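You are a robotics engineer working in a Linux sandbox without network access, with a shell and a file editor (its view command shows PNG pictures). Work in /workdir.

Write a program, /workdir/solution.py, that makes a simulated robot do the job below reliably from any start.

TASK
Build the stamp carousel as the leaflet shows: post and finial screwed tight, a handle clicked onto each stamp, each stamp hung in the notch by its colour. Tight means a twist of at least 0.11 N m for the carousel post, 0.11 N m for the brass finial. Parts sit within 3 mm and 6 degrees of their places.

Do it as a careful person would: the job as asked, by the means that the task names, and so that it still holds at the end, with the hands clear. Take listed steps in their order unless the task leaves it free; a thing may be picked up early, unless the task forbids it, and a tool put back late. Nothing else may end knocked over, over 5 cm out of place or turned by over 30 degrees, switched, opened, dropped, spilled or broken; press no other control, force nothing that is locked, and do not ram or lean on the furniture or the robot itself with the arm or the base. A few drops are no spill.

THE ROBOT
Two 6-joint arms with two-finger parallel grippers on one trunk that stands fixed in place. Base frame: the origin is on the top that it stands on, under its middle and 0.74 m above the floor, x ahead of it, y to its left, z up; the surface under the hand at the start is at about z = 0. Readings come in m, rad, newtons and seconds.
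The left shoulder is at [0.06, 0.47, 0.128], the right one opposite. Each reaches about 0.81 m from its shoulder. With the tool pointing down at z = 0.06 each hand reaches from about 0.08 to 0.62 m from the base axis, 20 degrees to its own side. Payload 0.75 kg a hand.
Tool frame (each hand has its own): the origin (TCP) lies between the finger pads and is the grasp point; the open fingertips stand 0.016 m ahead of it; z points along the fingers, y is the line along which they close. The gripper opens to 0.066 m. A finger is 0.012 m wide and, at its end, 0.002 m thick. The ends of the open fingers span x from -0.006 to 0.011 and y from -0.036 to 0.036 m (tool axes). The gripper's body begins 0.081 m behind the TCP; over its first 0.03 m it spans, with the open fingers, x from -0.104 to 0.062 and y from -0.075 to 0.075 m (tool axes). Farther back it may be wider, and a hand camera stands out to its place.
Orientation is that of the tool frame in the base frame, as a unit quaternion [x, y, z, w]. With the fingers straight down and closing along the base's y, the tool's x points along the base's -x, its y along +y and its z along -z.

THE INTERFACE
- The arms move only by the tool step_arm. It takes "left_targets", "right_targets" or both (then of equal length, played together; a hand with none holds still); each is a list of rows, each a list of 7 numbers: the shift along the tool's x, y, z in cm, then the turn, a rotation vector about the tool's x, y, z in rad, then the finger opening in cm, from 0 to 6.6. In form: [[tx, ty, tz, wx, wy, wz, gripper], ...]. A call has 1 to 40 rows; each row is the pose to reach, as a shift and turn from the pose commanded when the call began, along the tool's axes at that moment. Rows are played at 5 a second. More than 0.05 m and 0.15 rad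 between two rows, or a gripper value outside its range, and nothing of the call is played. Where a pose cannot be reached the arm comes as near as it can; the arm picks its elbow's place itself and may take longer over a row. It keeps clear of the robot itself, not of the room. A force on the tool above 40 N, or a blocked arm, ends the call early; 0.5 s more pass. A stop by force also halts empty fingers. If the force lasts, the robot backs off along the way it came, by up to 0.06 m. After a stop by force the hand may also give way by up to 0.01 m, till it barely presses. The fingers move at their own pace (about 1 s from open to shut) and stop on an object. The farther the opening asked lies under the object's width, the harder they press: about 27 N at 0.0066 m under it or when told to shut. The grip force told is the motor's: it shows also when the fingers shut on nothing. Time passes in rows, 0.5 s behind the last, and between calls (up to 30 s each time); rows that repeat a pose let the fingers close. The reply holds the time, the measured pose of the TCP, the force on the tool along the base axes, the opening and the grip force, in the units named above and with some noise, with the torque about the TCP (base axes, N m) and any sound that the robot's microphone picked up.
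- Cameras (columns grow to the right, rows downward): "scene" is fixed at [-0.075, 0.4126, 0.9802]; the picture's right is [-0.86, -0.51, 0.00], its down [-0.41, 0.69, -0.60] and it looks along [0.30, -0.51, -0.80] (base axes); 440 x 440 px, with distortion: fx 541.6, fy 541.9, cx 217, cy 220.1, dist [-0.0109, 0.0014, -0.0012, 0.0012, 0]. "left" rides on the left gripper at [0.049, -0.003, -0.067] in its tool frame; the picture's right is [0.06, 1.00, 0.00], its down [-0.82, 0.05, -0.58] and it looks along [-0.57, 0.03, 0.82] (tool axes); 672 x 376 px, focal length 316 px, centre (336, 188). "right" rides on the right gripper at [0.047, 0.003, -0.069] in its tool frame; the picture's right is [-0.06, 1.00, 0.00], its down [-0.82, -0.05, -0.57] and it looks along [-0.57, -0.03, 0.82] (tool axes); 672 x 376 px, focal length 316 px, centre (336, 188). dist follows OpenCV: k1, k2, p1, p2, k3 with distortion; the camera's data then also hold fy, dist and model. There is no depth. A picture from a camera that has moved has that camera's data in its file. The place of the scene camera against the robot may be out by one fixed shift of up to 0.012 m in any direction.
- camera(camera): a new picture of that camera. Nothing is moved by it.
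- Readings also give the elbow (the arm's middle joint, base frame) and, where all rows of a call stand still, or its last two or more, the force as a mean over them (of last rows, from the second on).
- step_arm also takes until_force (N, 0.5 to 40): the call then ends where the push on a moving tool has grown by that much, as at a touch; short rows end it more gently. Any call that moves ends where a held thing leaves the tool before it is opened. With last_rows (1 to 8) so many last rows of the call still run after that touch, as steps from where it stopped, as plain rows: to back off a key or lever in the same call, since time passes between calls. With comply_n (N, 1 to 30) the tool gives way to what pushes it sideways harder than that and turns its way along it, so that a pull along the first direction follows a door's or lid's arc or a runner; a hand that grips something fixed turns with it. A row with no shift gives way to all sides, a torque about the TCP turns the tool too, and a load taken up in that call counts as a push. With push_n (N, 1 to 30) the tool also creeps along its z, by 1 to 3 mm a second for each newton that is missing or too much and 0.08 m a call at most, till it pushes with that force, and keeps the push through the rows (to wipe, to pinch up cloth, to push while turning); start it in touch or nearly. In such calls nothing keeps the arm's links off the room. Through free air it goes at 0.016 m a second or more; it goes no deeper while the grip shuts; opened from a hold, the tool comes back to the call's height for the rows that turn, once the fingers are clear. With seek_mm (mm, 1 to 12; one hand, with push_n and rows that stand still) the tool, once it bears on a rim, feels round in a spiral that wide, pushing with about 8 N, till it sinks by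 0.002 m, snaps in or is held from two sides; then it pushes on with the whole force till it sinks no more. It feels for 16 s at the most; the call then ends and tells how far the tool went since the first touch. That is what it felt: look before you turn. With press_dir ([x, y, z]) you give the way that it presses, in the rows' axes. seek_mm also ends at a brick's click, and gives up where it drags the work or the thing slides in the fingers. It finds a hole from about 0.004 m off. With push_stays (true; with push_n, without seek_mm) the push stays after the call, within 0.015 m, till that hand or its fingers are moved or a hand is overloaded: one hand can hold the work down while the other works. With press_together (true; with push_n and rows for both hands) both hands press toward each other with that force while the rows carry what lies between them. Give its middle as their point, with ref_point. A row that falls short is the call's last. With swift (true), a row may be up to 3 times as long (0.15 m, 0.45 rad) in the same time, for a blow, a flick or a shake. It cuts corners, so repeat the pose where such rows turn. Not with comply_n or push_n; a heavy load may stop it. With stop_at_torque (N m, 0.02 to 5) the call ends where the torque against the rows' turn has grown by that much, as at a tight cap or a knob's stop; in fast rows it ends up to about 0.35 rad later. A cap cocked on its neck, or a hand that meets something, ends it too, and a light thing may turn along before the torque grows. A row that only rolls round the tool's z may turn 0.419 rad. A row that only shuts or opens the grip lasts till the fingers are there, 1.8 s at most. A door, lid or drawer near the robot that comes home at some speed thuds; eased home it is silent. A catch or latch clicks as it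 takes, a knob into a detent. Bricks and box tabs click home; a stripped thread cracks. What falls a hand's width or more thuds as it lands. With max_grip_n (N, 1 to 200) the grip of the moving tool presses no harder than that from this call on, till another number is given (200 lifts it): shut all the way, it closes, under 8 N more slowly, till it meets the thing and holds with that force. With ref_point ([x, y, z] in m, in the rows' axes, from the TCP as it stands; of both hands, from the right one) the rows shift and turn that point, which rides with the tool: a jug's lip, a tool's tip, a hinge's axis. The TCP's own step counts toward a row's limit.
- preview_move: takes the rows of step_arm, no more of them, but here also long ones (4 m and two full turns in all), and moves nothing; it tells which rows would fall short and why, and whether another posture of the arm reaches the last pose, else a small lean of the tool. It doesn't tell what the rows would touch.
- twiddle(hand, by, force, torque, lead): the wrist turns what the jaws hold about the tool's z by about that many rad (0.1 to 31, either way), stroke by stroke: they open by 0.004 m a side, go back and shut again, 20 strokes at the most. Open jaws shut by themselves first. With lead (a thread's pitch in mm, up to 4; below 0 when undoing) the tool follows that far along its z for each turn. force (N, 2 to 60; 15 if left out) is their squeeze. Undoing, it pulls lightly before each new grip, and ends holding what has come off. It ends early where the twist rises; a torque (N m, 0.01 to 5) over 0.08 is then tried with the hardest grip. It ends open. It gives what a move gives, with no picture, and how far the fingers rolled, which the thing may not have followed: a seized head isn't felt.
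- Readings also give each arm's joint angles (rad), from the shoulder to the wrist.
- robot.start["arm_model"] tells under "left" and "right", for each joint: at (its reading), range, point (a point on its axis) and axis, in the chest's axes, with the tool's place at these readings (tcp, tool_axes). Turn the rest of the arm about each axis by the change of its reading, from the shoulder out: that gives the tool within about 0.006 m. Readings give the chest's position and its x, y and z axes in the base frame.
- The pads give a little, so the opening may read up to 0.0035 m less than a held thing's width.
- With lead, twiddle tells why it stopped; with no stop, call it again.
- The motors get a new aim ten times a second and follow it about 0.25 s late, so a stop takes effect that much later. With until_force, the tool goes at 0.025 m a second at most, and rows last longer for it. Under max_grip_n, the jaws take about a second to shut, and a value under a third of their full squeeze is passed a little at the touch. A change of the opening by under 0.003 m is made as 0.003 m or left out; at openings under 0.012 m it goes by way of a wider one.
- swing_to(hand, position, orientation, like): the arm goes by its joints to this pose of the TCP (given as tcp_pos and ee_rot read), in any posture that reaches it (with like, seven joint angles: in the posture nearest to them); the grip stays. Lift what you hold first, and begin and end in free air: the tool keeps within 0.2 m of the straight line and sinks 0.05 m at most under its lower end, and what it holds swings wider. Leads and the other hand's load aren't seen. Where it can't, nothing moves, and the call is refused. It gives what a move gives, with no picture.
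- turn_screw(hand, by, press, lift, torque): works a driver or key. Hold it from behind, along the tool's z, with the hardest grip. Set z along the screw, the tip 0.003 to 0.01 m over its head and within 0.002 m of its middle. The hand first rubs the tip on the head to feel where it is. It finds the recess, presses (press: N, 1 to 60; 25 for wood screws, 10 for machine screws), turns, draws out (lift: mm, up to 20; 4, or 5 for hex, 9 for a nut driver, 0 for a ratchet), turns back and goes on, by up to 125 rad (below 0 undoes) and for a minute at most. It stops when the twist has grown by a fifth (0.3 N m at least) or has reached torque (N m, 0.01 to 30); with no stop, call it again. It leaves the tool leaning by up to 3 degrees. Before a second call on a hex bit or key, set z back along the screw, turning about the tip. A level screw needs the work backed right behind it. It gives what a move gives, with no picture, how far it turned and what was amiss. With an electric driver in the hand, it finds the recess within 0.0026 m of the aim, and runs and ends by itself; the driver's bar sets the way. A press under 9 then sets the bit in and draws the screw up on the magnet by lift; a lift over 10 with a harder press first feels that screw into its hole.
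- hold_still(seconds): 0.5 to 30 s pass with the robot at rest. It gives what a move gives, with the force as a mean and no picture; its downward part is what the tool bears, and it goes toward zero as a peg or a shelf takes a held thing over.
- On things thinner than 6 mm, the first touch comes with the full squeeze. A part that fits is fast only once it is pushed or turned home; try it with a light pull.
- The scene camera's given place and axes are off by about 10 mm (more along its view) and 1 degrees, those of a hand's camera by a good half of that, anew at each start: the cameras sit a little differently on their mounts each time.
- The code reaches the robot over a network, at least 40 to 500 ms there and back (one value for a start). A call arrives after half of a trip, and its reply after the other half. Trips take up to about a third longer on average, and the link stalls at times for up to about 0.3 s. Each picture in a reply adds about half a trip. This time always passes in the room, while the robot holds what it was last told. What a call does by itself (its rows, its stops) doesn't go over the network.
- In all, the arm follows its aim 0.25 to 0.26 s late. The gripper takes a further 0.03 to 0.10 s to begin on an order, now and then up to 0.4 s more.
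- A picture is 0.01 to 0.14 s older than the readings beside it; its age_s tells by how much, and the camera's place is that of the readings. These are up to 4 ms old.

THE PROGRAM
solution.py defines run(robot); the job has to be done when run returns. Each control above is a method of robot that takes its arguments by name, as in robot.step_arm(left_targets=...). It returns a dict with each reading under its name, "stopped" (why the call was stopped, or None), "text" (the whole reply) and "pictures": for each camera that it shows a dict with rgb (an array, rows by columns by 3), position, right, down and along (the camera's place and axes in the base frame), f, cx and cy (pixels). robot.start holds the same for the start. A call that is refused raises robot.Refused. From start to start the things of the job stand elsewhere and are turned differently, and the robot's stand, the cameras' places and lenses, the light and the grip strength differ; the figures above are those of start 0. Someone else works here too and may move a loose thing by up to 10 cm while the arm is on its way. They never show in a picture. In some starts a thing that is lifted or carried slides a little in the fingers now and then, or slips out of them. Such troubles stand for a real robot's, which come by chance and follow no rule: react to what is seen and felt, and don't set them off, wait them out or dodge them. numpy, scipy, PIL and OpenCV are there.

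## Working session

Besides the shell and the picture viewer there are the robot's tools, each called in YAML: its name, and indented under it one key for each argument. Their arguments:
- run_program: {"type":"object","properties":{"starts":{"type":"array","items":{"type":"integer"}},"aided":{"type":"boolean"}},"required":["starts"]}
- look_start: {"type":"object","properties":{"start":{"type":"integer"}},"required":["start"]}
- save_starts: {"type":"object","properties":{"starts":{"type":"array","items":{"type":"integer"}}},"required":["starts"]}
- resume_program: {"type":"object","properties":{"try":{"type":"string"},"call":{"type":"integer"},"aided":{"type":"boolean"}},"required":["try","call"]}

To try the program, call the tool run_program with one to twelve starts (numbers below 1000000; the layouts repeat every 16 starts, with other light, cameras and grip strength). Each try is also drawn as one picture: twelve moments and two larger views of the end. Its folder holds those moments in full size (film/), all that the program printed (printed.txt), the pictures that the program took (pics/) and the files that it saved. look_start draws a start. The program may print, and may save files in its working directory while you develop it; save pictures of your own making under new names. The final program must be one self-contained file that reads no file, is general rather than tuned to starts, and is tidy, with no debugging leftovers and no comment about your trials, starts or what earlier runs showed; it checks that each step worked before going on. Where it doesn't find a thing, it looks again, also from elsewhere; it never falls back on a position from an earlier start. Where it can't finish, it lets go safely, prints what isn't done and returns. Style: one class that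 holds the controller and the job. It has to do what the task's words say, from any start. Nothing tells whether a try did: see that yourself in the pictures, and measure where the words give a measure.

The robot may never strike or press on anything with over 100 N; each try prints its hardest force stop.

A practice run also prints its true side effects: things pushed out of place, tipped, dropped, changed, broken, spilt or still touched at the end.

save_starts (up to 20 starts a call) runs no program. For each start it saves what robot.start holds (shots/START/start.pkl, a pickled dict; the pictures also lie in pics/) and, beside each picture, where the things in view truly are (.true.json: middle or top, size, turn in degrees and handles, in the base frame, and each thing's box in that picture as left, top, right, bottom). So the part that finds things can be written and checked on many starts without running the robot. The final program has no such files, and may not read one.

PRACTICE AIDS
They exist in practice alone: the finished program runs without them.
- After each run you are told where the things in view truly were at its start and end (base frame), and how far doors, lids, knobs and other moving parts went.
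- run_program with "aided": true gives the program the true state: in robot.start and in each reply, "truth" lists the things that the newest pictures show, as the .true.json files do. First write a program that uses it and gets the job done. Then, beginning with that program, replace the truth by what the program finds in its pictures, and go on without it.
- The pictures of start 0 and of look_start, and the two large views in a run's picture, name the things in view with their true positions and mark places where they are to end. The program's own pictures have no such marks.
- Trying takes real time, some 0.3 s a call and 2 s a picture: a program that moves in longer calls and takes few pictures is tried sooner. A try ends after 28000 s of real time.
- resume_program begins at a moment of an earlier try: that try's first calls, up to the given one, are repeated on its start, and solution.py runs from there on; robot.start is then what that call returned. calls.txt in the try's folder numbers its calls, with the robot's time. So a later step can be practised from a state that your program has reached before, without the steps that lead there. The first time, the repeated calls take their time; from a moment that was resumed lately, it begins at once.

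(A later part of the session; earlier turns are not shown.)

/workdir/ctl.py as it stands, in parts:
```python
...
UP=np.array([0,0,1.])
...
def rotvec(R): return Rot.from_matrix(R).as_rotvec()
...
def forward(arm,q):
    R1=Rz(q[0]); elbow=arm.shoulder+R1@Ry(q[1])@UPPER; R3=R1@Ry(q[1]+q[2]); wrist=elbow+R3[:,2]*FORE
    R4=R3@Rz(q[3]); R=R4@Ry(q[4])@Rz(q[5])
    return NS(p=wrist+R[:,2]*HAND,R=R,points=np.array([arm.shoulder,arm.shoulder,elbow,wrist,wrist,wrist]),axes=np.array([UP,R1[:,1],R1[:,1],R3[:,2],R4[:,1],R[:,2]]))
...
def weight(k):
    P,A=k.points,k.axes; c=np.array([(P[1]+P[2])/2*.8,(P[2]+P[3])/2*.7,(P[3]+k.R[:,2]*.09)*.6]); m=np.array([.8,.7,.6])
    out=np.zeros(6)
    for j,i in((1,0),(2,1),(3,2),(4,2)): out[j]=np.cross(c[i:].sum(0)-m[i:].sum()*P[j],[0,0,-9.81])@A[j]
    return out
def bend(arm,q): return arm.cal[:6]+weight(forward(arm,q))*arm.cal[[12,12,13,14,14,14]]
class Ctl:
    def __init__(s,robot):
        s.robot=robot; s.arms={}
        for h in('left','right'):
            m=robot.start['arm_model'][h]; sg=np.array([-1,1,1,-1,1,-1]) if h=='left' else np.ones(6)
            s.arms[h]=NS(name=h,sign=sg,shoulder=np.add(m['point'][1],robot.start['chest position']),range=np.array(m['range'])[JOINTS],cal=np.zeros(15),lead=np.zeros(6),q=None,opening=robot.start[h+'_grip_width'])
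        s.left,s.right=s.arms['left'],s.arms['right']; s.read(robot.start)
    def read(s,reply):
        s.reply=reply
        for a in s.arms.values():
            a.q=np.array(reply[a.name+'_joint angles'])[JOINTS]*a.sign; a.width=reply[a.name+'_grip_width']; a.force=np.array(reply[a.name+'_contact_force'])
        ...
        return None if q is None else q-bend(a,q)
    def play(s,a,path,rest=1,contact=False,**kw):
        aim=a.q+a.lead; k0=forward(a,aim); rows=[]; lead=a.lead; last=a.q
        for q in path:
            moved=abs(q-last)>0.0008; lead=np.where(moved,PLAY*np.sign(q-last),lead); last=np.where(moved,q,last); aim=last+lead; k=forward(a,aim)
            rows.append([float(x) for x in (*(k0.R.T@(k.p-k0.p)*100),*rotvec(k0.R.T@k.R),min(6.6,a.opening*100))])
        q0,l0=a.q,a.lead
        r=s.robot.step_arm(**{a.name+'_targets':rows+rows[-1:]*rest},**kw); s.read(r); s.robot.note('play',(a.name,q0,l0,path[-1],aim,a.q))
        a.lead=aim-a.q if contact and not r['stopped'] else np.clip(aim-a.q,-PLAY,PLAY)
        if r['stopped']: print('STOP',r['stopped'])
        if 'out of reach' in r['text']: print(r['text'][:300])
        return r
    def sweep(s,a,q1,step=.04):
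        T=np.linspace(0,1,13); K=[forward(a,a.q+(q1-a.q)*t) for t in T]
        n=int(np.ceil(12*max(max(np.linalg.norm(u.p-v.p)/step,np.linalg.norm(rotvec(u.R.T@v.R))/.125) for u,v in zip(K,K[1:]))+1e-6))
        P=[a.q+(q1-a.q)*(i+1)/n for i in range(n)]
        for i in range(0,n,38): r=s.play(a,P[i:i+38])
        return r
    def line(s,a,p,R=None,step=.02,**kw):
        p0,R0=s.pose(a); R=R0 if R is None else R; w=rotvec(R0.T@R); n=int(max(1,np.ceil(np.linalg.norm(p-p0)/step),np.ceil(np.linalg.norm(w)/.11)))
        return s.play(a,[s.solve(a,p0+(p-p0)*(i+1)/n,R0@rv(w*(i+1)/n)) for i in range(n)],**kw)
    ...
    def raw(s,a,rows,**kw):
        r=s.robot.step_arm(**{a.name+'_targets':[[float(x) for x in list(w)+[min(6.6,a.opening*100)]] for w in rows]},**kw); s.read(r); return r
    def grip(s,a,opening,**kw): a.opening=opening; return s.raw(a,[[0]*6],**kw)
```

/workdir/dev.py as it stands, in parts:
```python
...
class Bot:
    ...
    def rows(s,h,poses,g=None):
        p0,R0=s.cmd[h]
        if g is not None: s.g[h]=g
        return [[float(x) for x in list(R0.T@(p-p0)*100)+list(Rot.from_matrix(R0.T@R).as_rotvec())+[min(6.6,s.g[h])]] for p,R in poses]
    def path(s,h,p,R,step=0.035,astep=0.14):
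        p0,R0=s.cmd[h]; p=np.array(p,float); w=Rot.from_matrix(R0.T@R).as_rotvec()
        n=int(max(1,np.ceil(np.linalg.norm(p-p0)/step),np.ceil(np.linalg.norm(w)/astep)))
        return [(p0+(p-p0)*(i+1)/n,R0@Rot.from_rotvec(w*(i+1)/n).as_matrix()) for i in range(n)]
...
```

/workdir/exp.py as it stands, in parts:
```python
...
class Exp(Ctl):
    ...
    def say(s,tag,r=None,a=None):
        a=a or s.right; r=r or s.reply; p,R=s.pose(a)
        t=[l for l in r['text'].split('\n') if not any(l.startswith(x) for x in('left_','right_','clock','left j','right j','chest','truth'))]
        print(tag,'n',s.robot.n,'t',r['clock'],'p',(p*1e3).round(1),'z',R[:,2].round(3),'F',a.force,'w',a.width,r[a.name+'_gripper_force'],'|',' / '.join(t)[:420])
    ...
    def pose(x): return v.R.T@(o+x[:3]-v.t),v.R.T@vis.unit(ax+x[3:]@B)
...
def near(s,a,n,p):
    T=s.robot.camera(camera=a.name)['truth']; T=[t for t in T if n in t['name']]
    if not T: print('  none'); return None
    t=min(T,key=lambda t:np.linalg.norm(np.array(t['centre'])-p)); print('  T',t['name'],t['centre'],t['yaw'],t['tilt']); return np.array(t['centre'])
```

View /workdir/v/m.png

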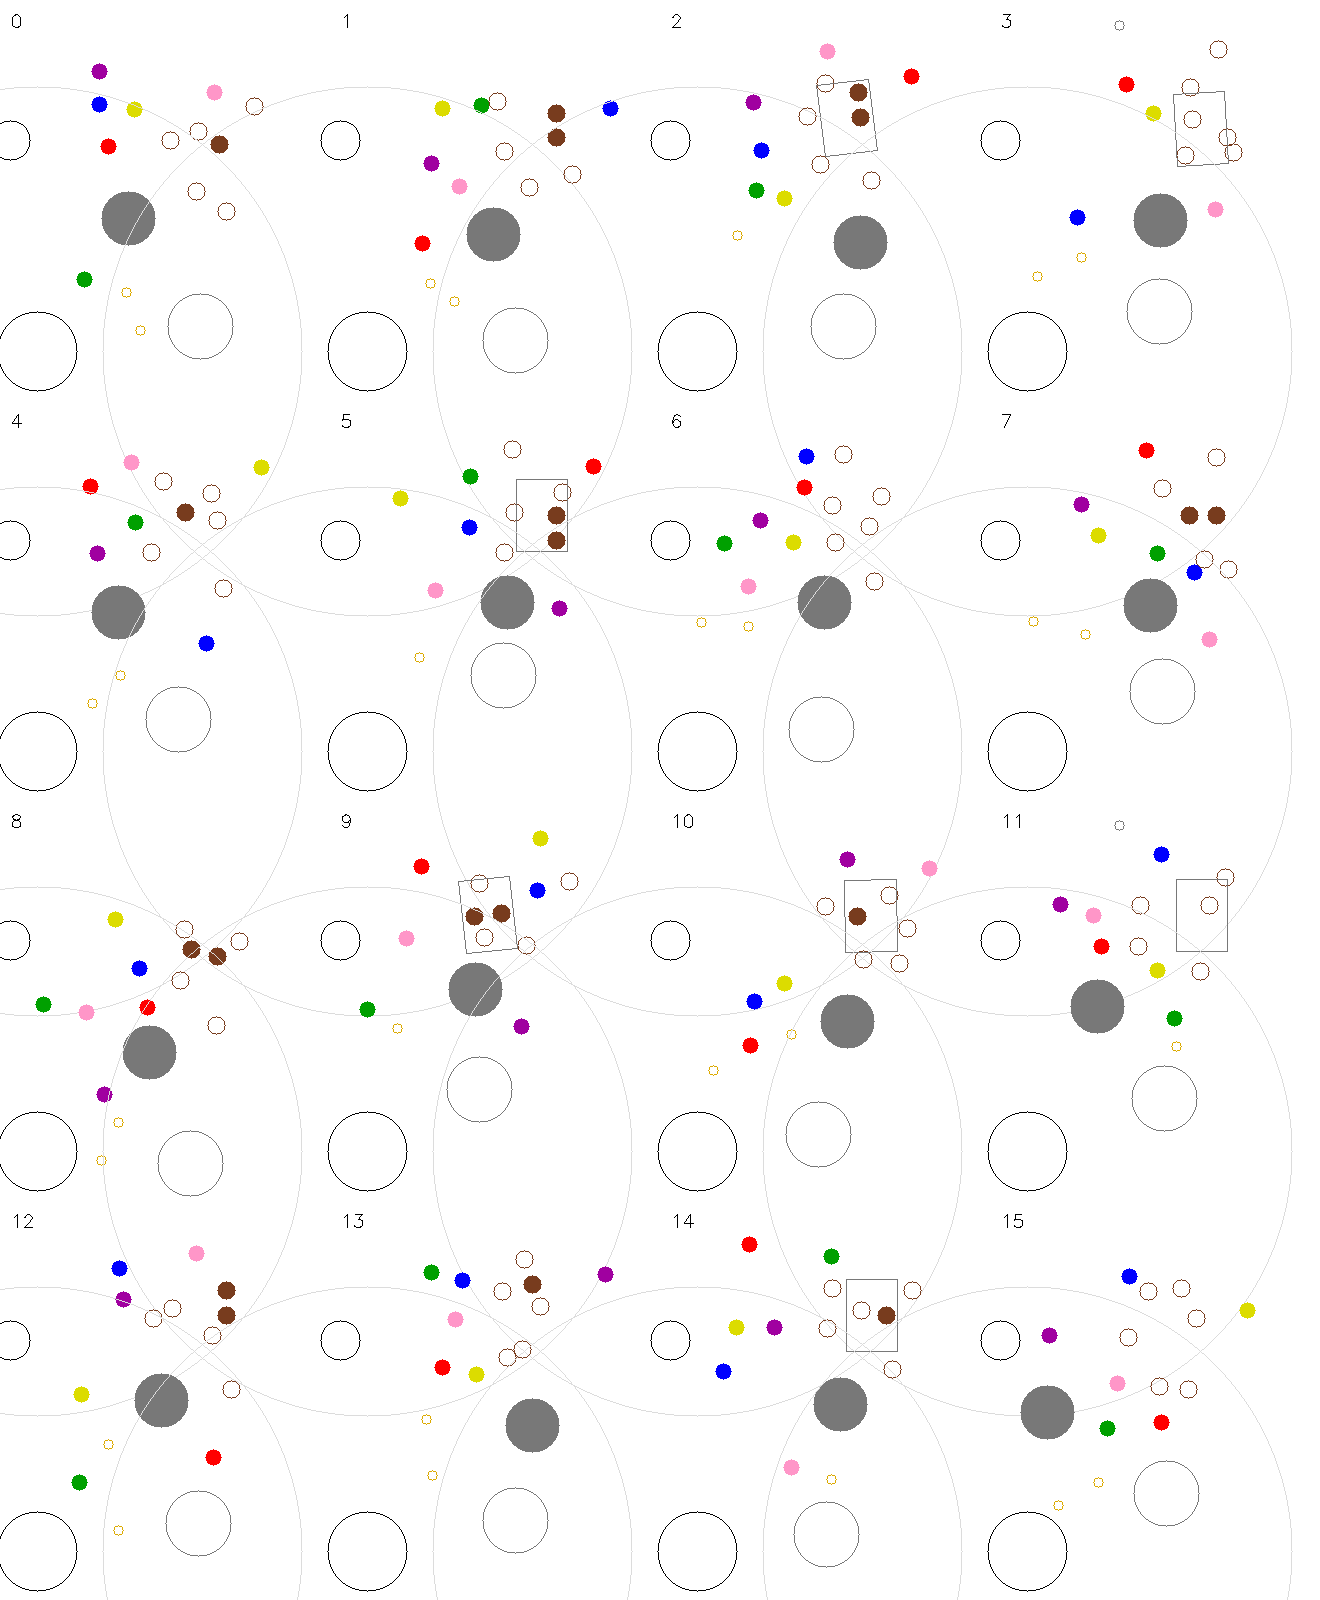

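```bash
cd /workdir; python3 - <<'E'
s=open('ctl.py').read()
i=s.index("    def play(s,a,path"); j=s.index("    def sweep(")
s=s[:i]+'''    def play(s,a,path,rest=1,contact=False,push=None,**kw):
        k0=forward(a,a.aim); rows=[]; last=a.q; side=a.side; aim=a.aim
        for i,q in enumerate(path):
            moved=abs(q-last)>0.001; side=np.where(moved,np.sign(q-last),side); last=np.where(moved,q,last)
            centre,half=slack(a,q); aim=np.where(moved,q+centre+side*half,aim); k=forward(a,aim)
            rows.append(s.row(a,k0,k))
        r=s.robot.step_arm(**{a.name+'_targets':rows+rows[-1:]*rest},**kw); q0=a.q; s.read(r); a.side=side
        centre,half=slack(a,a.q); lag=aim-a.q-centre
        if r['stopped']: print('STOP',r['stopped']); a.aim=a.q+centre
        elif contact: a.aim=aim
        else:
            miss=np.where(abs(a.q-q0)>.004,lag-side*half,lag-np.clip(lag,-half,half)); a.aim=aim-miss+np.clip(.7*miss,-.006,.006)
        if 'out of reach' in r['text']: print(r['text'][:300])
        return r
    def row(s,a,k0,k): return [float(x) for x in (*(k0.R.T@(k.p-k0.p)*100),*rotvec(k0.R.T@k.R),min(6.6,a.opening*100))]
    def press(s,a,point,forces,**kw):
        k=forward(a,a.q); torque=np.cross(k.axes,point-k.points)@-UP; k0=forward(a,a.aim); base=a.q+slack(a,a.q)[0]+np.sign(torque)*np.minimum(slack(a,a.q)[1],abs(torque)*.2)*.5
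        aims=[base+GIVE*torque*f for f in forces]
        r=s.robot.step_arm(**{a.name+'_targets':[s.row(a,k0,forward(a,q)) for q in aims]},**kw); s.read(r); a.aim=aims[-1]; return r
'''+s[j:]
s=s.replace("def bend(arm,q)","GIVE=np.radians([.3,.26,.3,1.2,.7,1.])\ndef slack(arm,q):\n    w=weight(forward(arm,q)); return np.radians(w*[0,-.226,-.145,-1.28,-.615,0]),np.radians([.13,.143+.126*abs(w[1]),.38,.115,.17,.1])\ndef bend(arm,q)")
s=s.replace("s.read(robot.start)\n","s.read(robot.start)\n        for a in s.arms.values(): a.aim=a.q+slack(a,a.q)[0]; a.side=np.zeros(6)\n")
s=s.replace("for w in rows]},**kw); s.read(r); return r","for w in rows]},**kw); s.read(r)\n        if np.any(rows): a.aim=a.q+slack(a,a.q)[0]\n        return r")
open('ctl.py','w').write(s)
E
grep -n "" runs/020_start0/calls.txt | tail -16 | tr '\n' ';'
cat > solution.py <<'E'
import sys; sys.path.insert(0,'/workdir')
from exp import *
def run(robot):
    s=Exp(robot); a=s.right; B=np.array([.218,-.015,0])
    for f in(5,10,15,20,25,30):
        P,R=s.pose(a); s.press(a,P,[f-3,f,f,f]); s.say('press %d'%f); near(s,a,'handle',B+[0,0,.06])
        if 'click' in s.reply['text']: print(s.reply['text']); print(s.reply.keys()); break
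    s.press(a,P,[f/2,0,0]); s.say('off')
    P,R=s.pose(a); s.line(a,P+[0,0,.04],R); s.say('lift'); near(s,a,'handle',B+[0,0,.1]); near(s,a,'red',B)
E
```

```text
170:170 352.9 s camera;171:171 354.2 s step_arm;172:172 354.3 s camera;173:173 355.8 s step_arm;174:174 355.9 s camera;175:175 357.1 s step_arm;176:176 357.2 s camera;177:177 358.6 s step_arm;178:178 358.7 s camera;179:179 360.2 s step_arm;180:180 360.4 s camera;181:181 362.4 s step_arm;182:182 362.6 s camera;183:183 364.1 s step_arm;184:184 364.2 s camera;185:185 364.4 s camera;
```

resume_program:
  try: "runs/020_start0"
  call: 175
  aided: true

```text
start 0: the program crashed; ended at 368 s after 14 calls; force stops 1, the hardest at 42 N; side effects: stamp handle is still touched; picture: runs/023_start0/film.png
truly, at the start (base frame, m): carousel foot middle [0.264, -0.175, 0.019], turned 45.0 degrees; carousel wheel middle [0.423, -0.415, 0.012], turned 5.0 degrees; red stamp block middle [0.218, -0.015, 0.015], turned 58.0 degrees; yellow stamp block middle [0.277, 0.067, 0.015], turned -104.0 degrees; green stamp block middle [0.165, -0.31, 0.015], turned 108.0 degrees; blue stamp block middle [0.198, 0.078, 0.015], turned -26.0 degrees; purple stamp block middle [0.199, 0.152, 0.015], turned -133.0 degrees; pink stamp block middle [0.455, 0.105, 0.015], turned -94.0 degrees; carousel post middle [0.259, -0.339, 0.053], turned 105.0 degrees; brass finial middle [0.289, -0.423, 0.014], turned -102.0 degrees; stamp handle middle [0.418, 0.02, 0.022], turned 13.0 degrees; stamp handle middle [0.356, 0.0, 0.012], turned 159.0 degrees; stamp handle middle [0.415, -0.115, 0.012], turned -99.0 degrees; stamp handle middle [0.544, 0.075, 0.011], turned 159.0 degrees; stamp handle middle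 [0.465, -0.011, 0.038], turned 90.0 degrees; stamp handle middle [0.48, -0.158, 0.011], turned -60.0 degrees
truly, at the end (base frame, m): carousel foot middle [0.262, -0.177, 0.019], turned 6.0 degrees; carousel wheel middle [0.262, -0.177, 0.108], turned 22.0 degrees; red stamp block middle [0.222, 0.0, 0.045], turned 58.0 degrees; yellow stamp block middle [0.277, 0.067, 0.015], turned -104.0 degrees; green stamp block middle [0.165, -0.31, 0.015], turned 108.0 degrees; blue stamp block middle [0.198, 0.078, 0.015], turned -26.0 degrees; purple stamp block middle [0.199, 0.152, 0.015], turned -133.0 degrees; pink stamp block middle [0.455, 0.105, 0.015], turned -94.0 degrees; brass finial middle [0.262, -0.177, 0.134], turned 76.0 degrees; stamp handle middle [0.417, 0.019, 0.022], turned 14.0 degrees; stamp handle middle [0.356, 0.0, 0.012], turned 159.0 degrees; stamp handle middle [0.415, -0.115, 0.012], turned -99.0 degrees; stamp handle middle [0.544, 0.075, 0.011], turned 159.0 degrees; stamp handle middle [0.22, -0.004, 0.077], turned 105.0 degrees; stamp handle middle [0.48, -0.158, 0.011], turned -60.0 degrees; letter u block middle [0.265, 0.205, 0.012], turned -88.0 degrees
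press 5 n 1 t 358.5 p [218.3 -16.9  55.8] z [ 0.157  0.263 -0.952] F [ 1.1  0.9 12.5] w 0.0197 26.8 | 
  T stamp handle [0.218, -0.015, 0.048] 103.0 1
press 10 n 3 t 360.1 p [215.7 -19.5  47.4] z [ 0.149  0.246 -0.958] F [ 0.9  0.5 13.6] w 0.0181 26.7 | heard: snap
  T stamp handle [0.216, -0.016, 0.047] 105.0 4
press 15 n 5 t 361.7 p [215.7 -19.4  47. ] z [ 0.15   0.248 -0.957] F [ 2.3  3.8 29.3] w 0.0178 26.9 | 
  T stamp handle [0.216, -0.017, 0.047] 105.0 4
press 20 n 7 t 363.3 p [215.8 -19.8  46.5] z [ 0.151  0.247 -0.957] F [ 2.3  5.5 29.9] w 0.0181 27.6 | 
  T stamp handle [0.216, -0.017, 0.047] 105.0 4
press 25 n 9 t 364.6 p [215.8 -19.7  47. ] z [ 0.152  0.25  -0.956] F [-1.5 -2.2  5.4] w 0.0181 27.0 | stops so far: 1, the hardest at 42 N / stopped in row 3 (right hand): the force on the tool passed its limit at 42 N (the readings are from after the stop); the commanded pose is now the measured one
  T stamp handle [0.216, -0.017, 0.047] 105.0 3
press 30 n 11 t 366.3 p [215.8 -19.7  47. ] z [ 0.152  0.25  -0.956] F [0.6 0.7 6.4] w 0.0181 27.2 | stops so far: 1, the hardest at 42 N
  T stamp handle [0.216, -0.016, 0.047] 105.0 3
off n 13 t 367.7 p [220.1  -7.3  76.9] z [ 0.177  0.326 -0.929] F [ 0.1  0.8 -2.6] w 0.0184 27.3 | stops so far: 1, the hardest at 42 N
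Traceback (most recent call last):
  File "solution.py", line 9, in run
    P,R=s.pose(a); s.line(a,P+[0,0,.04],R); s.say('lift'); near(s,a,'handle',B+[0,0,.1]); near(s,a,'red',B)
                   ~~~~~~^^^^^^^^^^^^^^^^^
  File "/workdir/ctl.py", line 79, in line
    return s.play(a,[s.solve(a,p0+(p-p0)*(i+1)/n,R0@rv(w*(i+1)/n)) for i in range(n)],**kw)
           ~~~~~~^^^^^^^^^^^^^^^^^^^^^^^^^^^^^^^^^^^^^^^^^^^^^^^^^^^^^^^^^^^^^^^^^^^^^^^^^^
  File "/workdir/ctl.py", line 58, in play
    r=s.robot.step_arm(**{a.name+'_targets':rows+rows[-1:]*rest},**kw); q0=a.q; s.read(r); a.side=side
  File "/workdir/dev.py", line 32, in call
    r=getattr(s.r,name)(**kw); pickle.dump((name,kw,pack(r)),s.f); s.f.flush(); return r
Refused: row 1 steps farther than a row can; nothing moved
```

```bash
cd /workdir; ls; cat ctl.py
```

```text
__pycache__
an1.py
an2.py
an3.pkl
an3.py
an4.py
an5.py
an6.py
an7.pkl
an7.py
an8.py
an9.py
ctl.py
dev.py
exp.py
kin.py
mont.py
pics
runs
shots
solution.py
start0
t1.py
t2.py
t3.py
t4.py
t5.py
t6.py
t7.py
t8.py
v
vis.py
import numpy as np, cv2
from types import SimpleNamespace as NS
from scipy.spatial.transform import Rotation as Rot
UP=np.array([0,0,1.])
JOINTS=[0,1,3,4,5,6]
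UPPER=np.array([.06,0,.30]); FORE=.30; HAND=.20
PLAY=np.radians([.2,.57,.38,.12,.2,.2])
def rv(v): return cv2.Rodrigues(np.asarray(v,float))[0]
def rotvec(R): return Rot.from_matrix(R).as_rotvec()
def Rz(a): c,s=np.cos(a),np.sin(a); return np.array([[c,-s,0],[s,c,0],[0,0,1]])
def Ry(a): c,s=np.cos(a),np.sin(a); return np.array([[c,0,s],[0,1,0],[-s,0,c]])
def wrap(a): return (a+np.pi)%(2*np.pi)-np.pi
def down(yaw,lean=0.): return Rz(yaw)@Ry(np.pi-lean)
def forward(arm,q):
    R1=Rz(q[0]); elbow=arm.shoulder+R1@Ry(q[1])@UPPER; R3=R1@Ry(q[1]+q[2]); wrist=elbow+R3[:,2]*FORE
    R4=R3@Rz(q[3]); R=R4@Ry(q[4])@Rz(q[5])
    return NS(p=wrist+R[:,2]*HAND,R=R,points=np.array([arm.shoulder,arm.shoulder,elbow,wrist,wrist,wrist]),axes=np.array([UP,R1[:,1],R1[:,1],R3[:,2],R4[:,1],R[:,2]]))
def inverse(arm,p,R,near):
    w=p-R[:,2]*HAND-arm.shoulder; r=np.hypot(w[0],w[1]); d=np.hypot(r,w[2]); up=np.linalg.norm(UPPER); kink=np.arctan2(UPPER[0],UPPER[2])
    if not .1<d<up+FORE-.004: return None
    a=np.arctan2(r,w[2]); q0=np.arctan2(w[1],w[0])
    q1=a-np.arccos((d*d+up*up-FORE**2)/(2*d*up))-kink; q12=a+np.arccos((d*d+FORE**2-up*up)/(2*d*FORE))
    M=(Rz(q0)@Ry(q12)).T@R; b=np.arccos(np.clip(M[2,2],-1,1)); f=np.arctan2(M[1,2],M[0,2]); t=np.arctan2(M[2,1],-M[2,0])
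    c=[np.array([q0,q1,q12-q1,f,b,t]),np.array([q0,q1,q12-q1,wrap(f+np.pi),-b,wrap(t+np.pi)])]
    q=min(c,key=lambda q:abs(q[3]-near[3])+abs(q[4]-near[4]))
    return q if ((q>arm.range[:,0]+.04)&(q<arm.range[:,1]-.04)).all() else None
def weight(k):
    P,A=k.points,k.axes; c=np.array([(P[1]+P[2])/2*.8,(P[2]+P[3])/2*.7,(P[3]+k.R[:,2]*.09)*.6]); m=np.array([.8,.7,.6])
    out=np.zeros(6)
    for j,i in((1,0),(2,1),(3,2),(4,2)): out[j]=np.cross(c[i:].sum(0)-m[i:].sum()*P[j],[0,0,-9.81])@A[j]
    return out
GIVE=np.radians([.3,.26,.3,1.2,.7,1.])
def slack(arm,q):
    w=weight(forward(arm,q)); return np.radians(w*[0,-.226,-.145,-1.28,-.615,0]),np.radians([.13,.143+.126*abs(w[1]),.38,.115,.17,.1])
def bend(arm,q): return arm.cal[:6]+weight(forward(arm,q))*arm.cal[[12,12,13,14,14,14]]
class Ctl:
    def __init__(s,robot):
        s.robot=robot; s.arms={}
        for h in('left','right'):
            m=robot.start['arm_model'][h]; sg=np.array([-1,1,1,-1,1,-1]) if h=='left' else np.ones(6)
            s.arms[h]=NS(name=h,sign=sg,shoulder=np.add(m['point'][1],robot.start['chest position']),range=np.array(m['range'])[JOINTS],cal=np.zeros(15),lead=np.zeros(6),q=None,opening=robot.start[h+'_grip_width'])
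        s.left,s.right=s.arms['left'],s.arms['right']; s.read(robot.start)
        for a in s.arms.values(): a.aim=a.q+slack(a,a.q)[0]; a.side=np.zeros(6)
    def read(s,reply):
        s.reply=reply
        for a in s.arms.values():
            a.q=np.array(reply[a.name+'_joint angles'])[JOINTS]*a.sign; a.width=reply[a.name+'_grip_width']; a.force=np.array(reply[a.name+'_contact_force'])
    def pose(s,a): k=forward(a,a.q+bend(a,a.q)); return k.p,k.R
    def solve(s,a,p,R,near=None):
        q=inverse(a,np.asarray(p,float),R,a.q if near is None else near)
        return None if q is None else q-bend(a,q)
    def play(s,a,path,rest=1,contact=False,push=None,**kw):
        k0=forward(a,a.aim); rows=[]; last=a.q; side=a.side; aim=a.aim
        for i,q in enumerate(path):
            moved=abs(q-last)>0.001; side=np.where(moved,np.sign(q-last),side); last=np.where(moved,q,last)
            centre,half=slack(a,q); aim=np.where(moved,q+centre+side*half,aim); k=forward(a,aim)
            rows.append(s.row(a,k0,k))
        r=s.robot.step_arm(**{a.name+'_targets':rows+rows[-1:]*rest},**kw); q0=a.q; s.read(r); a.side=side
        centre,half=slack(a,a.q); lag=aim-a.q-centre
        if r['stopped']: print('STOP',r['stopped']); a.aim=a.q+centre
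        elif contact: a.aim=aim
        else:
            miss=np.where(abs(a.q-q0)>.004,lag-side*half,lag-np.clip(lag,-half,half)); a.aim=aim-miss+np.clip(.7*miss,-.006,.006)
        if 'out of reach' in r['text']: print(r['text'][:300])
        return r
    def row(s,a,k0,k): return [float(x) for x in (*(k0.R.T@(k.p-k0.p)*100),*rotvec(k0.R.T@k.R),min(6.6,a.opening*100))]
    def press(s,a,point,forces,**kw):
        k=forward(a,a.q); torque=np.cross(k.axes,point-k.points)@-UP; k0=forward(a,a.aim); base=a.q+slack(a,a.q)[0]+np.sign(torque)*np.minimum(slack(a,a.q)[1],abs(torque)*.2)*.5
        aims=[base+GIVE*torque*f for f in forces]
        r=s.robot.step_arm(**{a.name+'_targets':[s.row(a,k0,forward(a,q)) for q in aims]},**kw); s.read(r); a.aim=aims[-1]; return r
    def sweep(s,a,q1,step=.04):
        T=np.linspace(0,1,13); K=[forward(a,a.q+(q1-a.q)*t) for t in T]
        n=int(np.ceil(12*max(max(np.linalg.norm(u.p-v.p)/step,np.linalg.norm(rotvec(u.R.T@v.R))/.125) for u,v in zip(K,K[1:]))+1e-6))
        P=[a.q+(q1-a.q)*(i+1)/n for i in range(n)]
        for i in range(0,n,38): r=s.play(a,P[i:i+38])
        return r
    def line(s,a,p,R=None,step=.02,**kw):
        p0,R0=s.pose(a); R=R0 if R is None else R; w=rotvec(R0.T@R); n=int(max(1,np.ceil(np.linalg.norm(p-p0)/step),np.ceil(np.linalg.norm(w)/.11)))
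        return s.play(a,[s.solve(a,p0+(p-p0)*(i+1)/n,R0@rv(w*(i+1)/n)) for i in range(n)],**kw)
    def settle(s,a,p,R,tol=.0006,tries=4,**kw):
        for i in range(tries):
            s.line(a,p,R,**kw); e=s.pose(a)[0]-p; print('   settle',i,(e*1e3).round(1),np.degrees(rotvec(s.pose(a)[1]@R.T)).round(2))
            if np.linalg.norm(e)<tol: break
    def raw(s,a,rows,**kw):
        r=s.robot.step_arm(**{a.name+'_targets':[[float(x) for x in list(w)+[min(6.6,a.opening*100)]] for w in rows]},**kw); s.read(r)
        if np.any(rows): a.aim=a.q+slack(a,a.q)[0]
        return r
    def grip(s,a,opening,**kw): a.opening=opening; return s.raw(a,[[0]*6],**kw)
```

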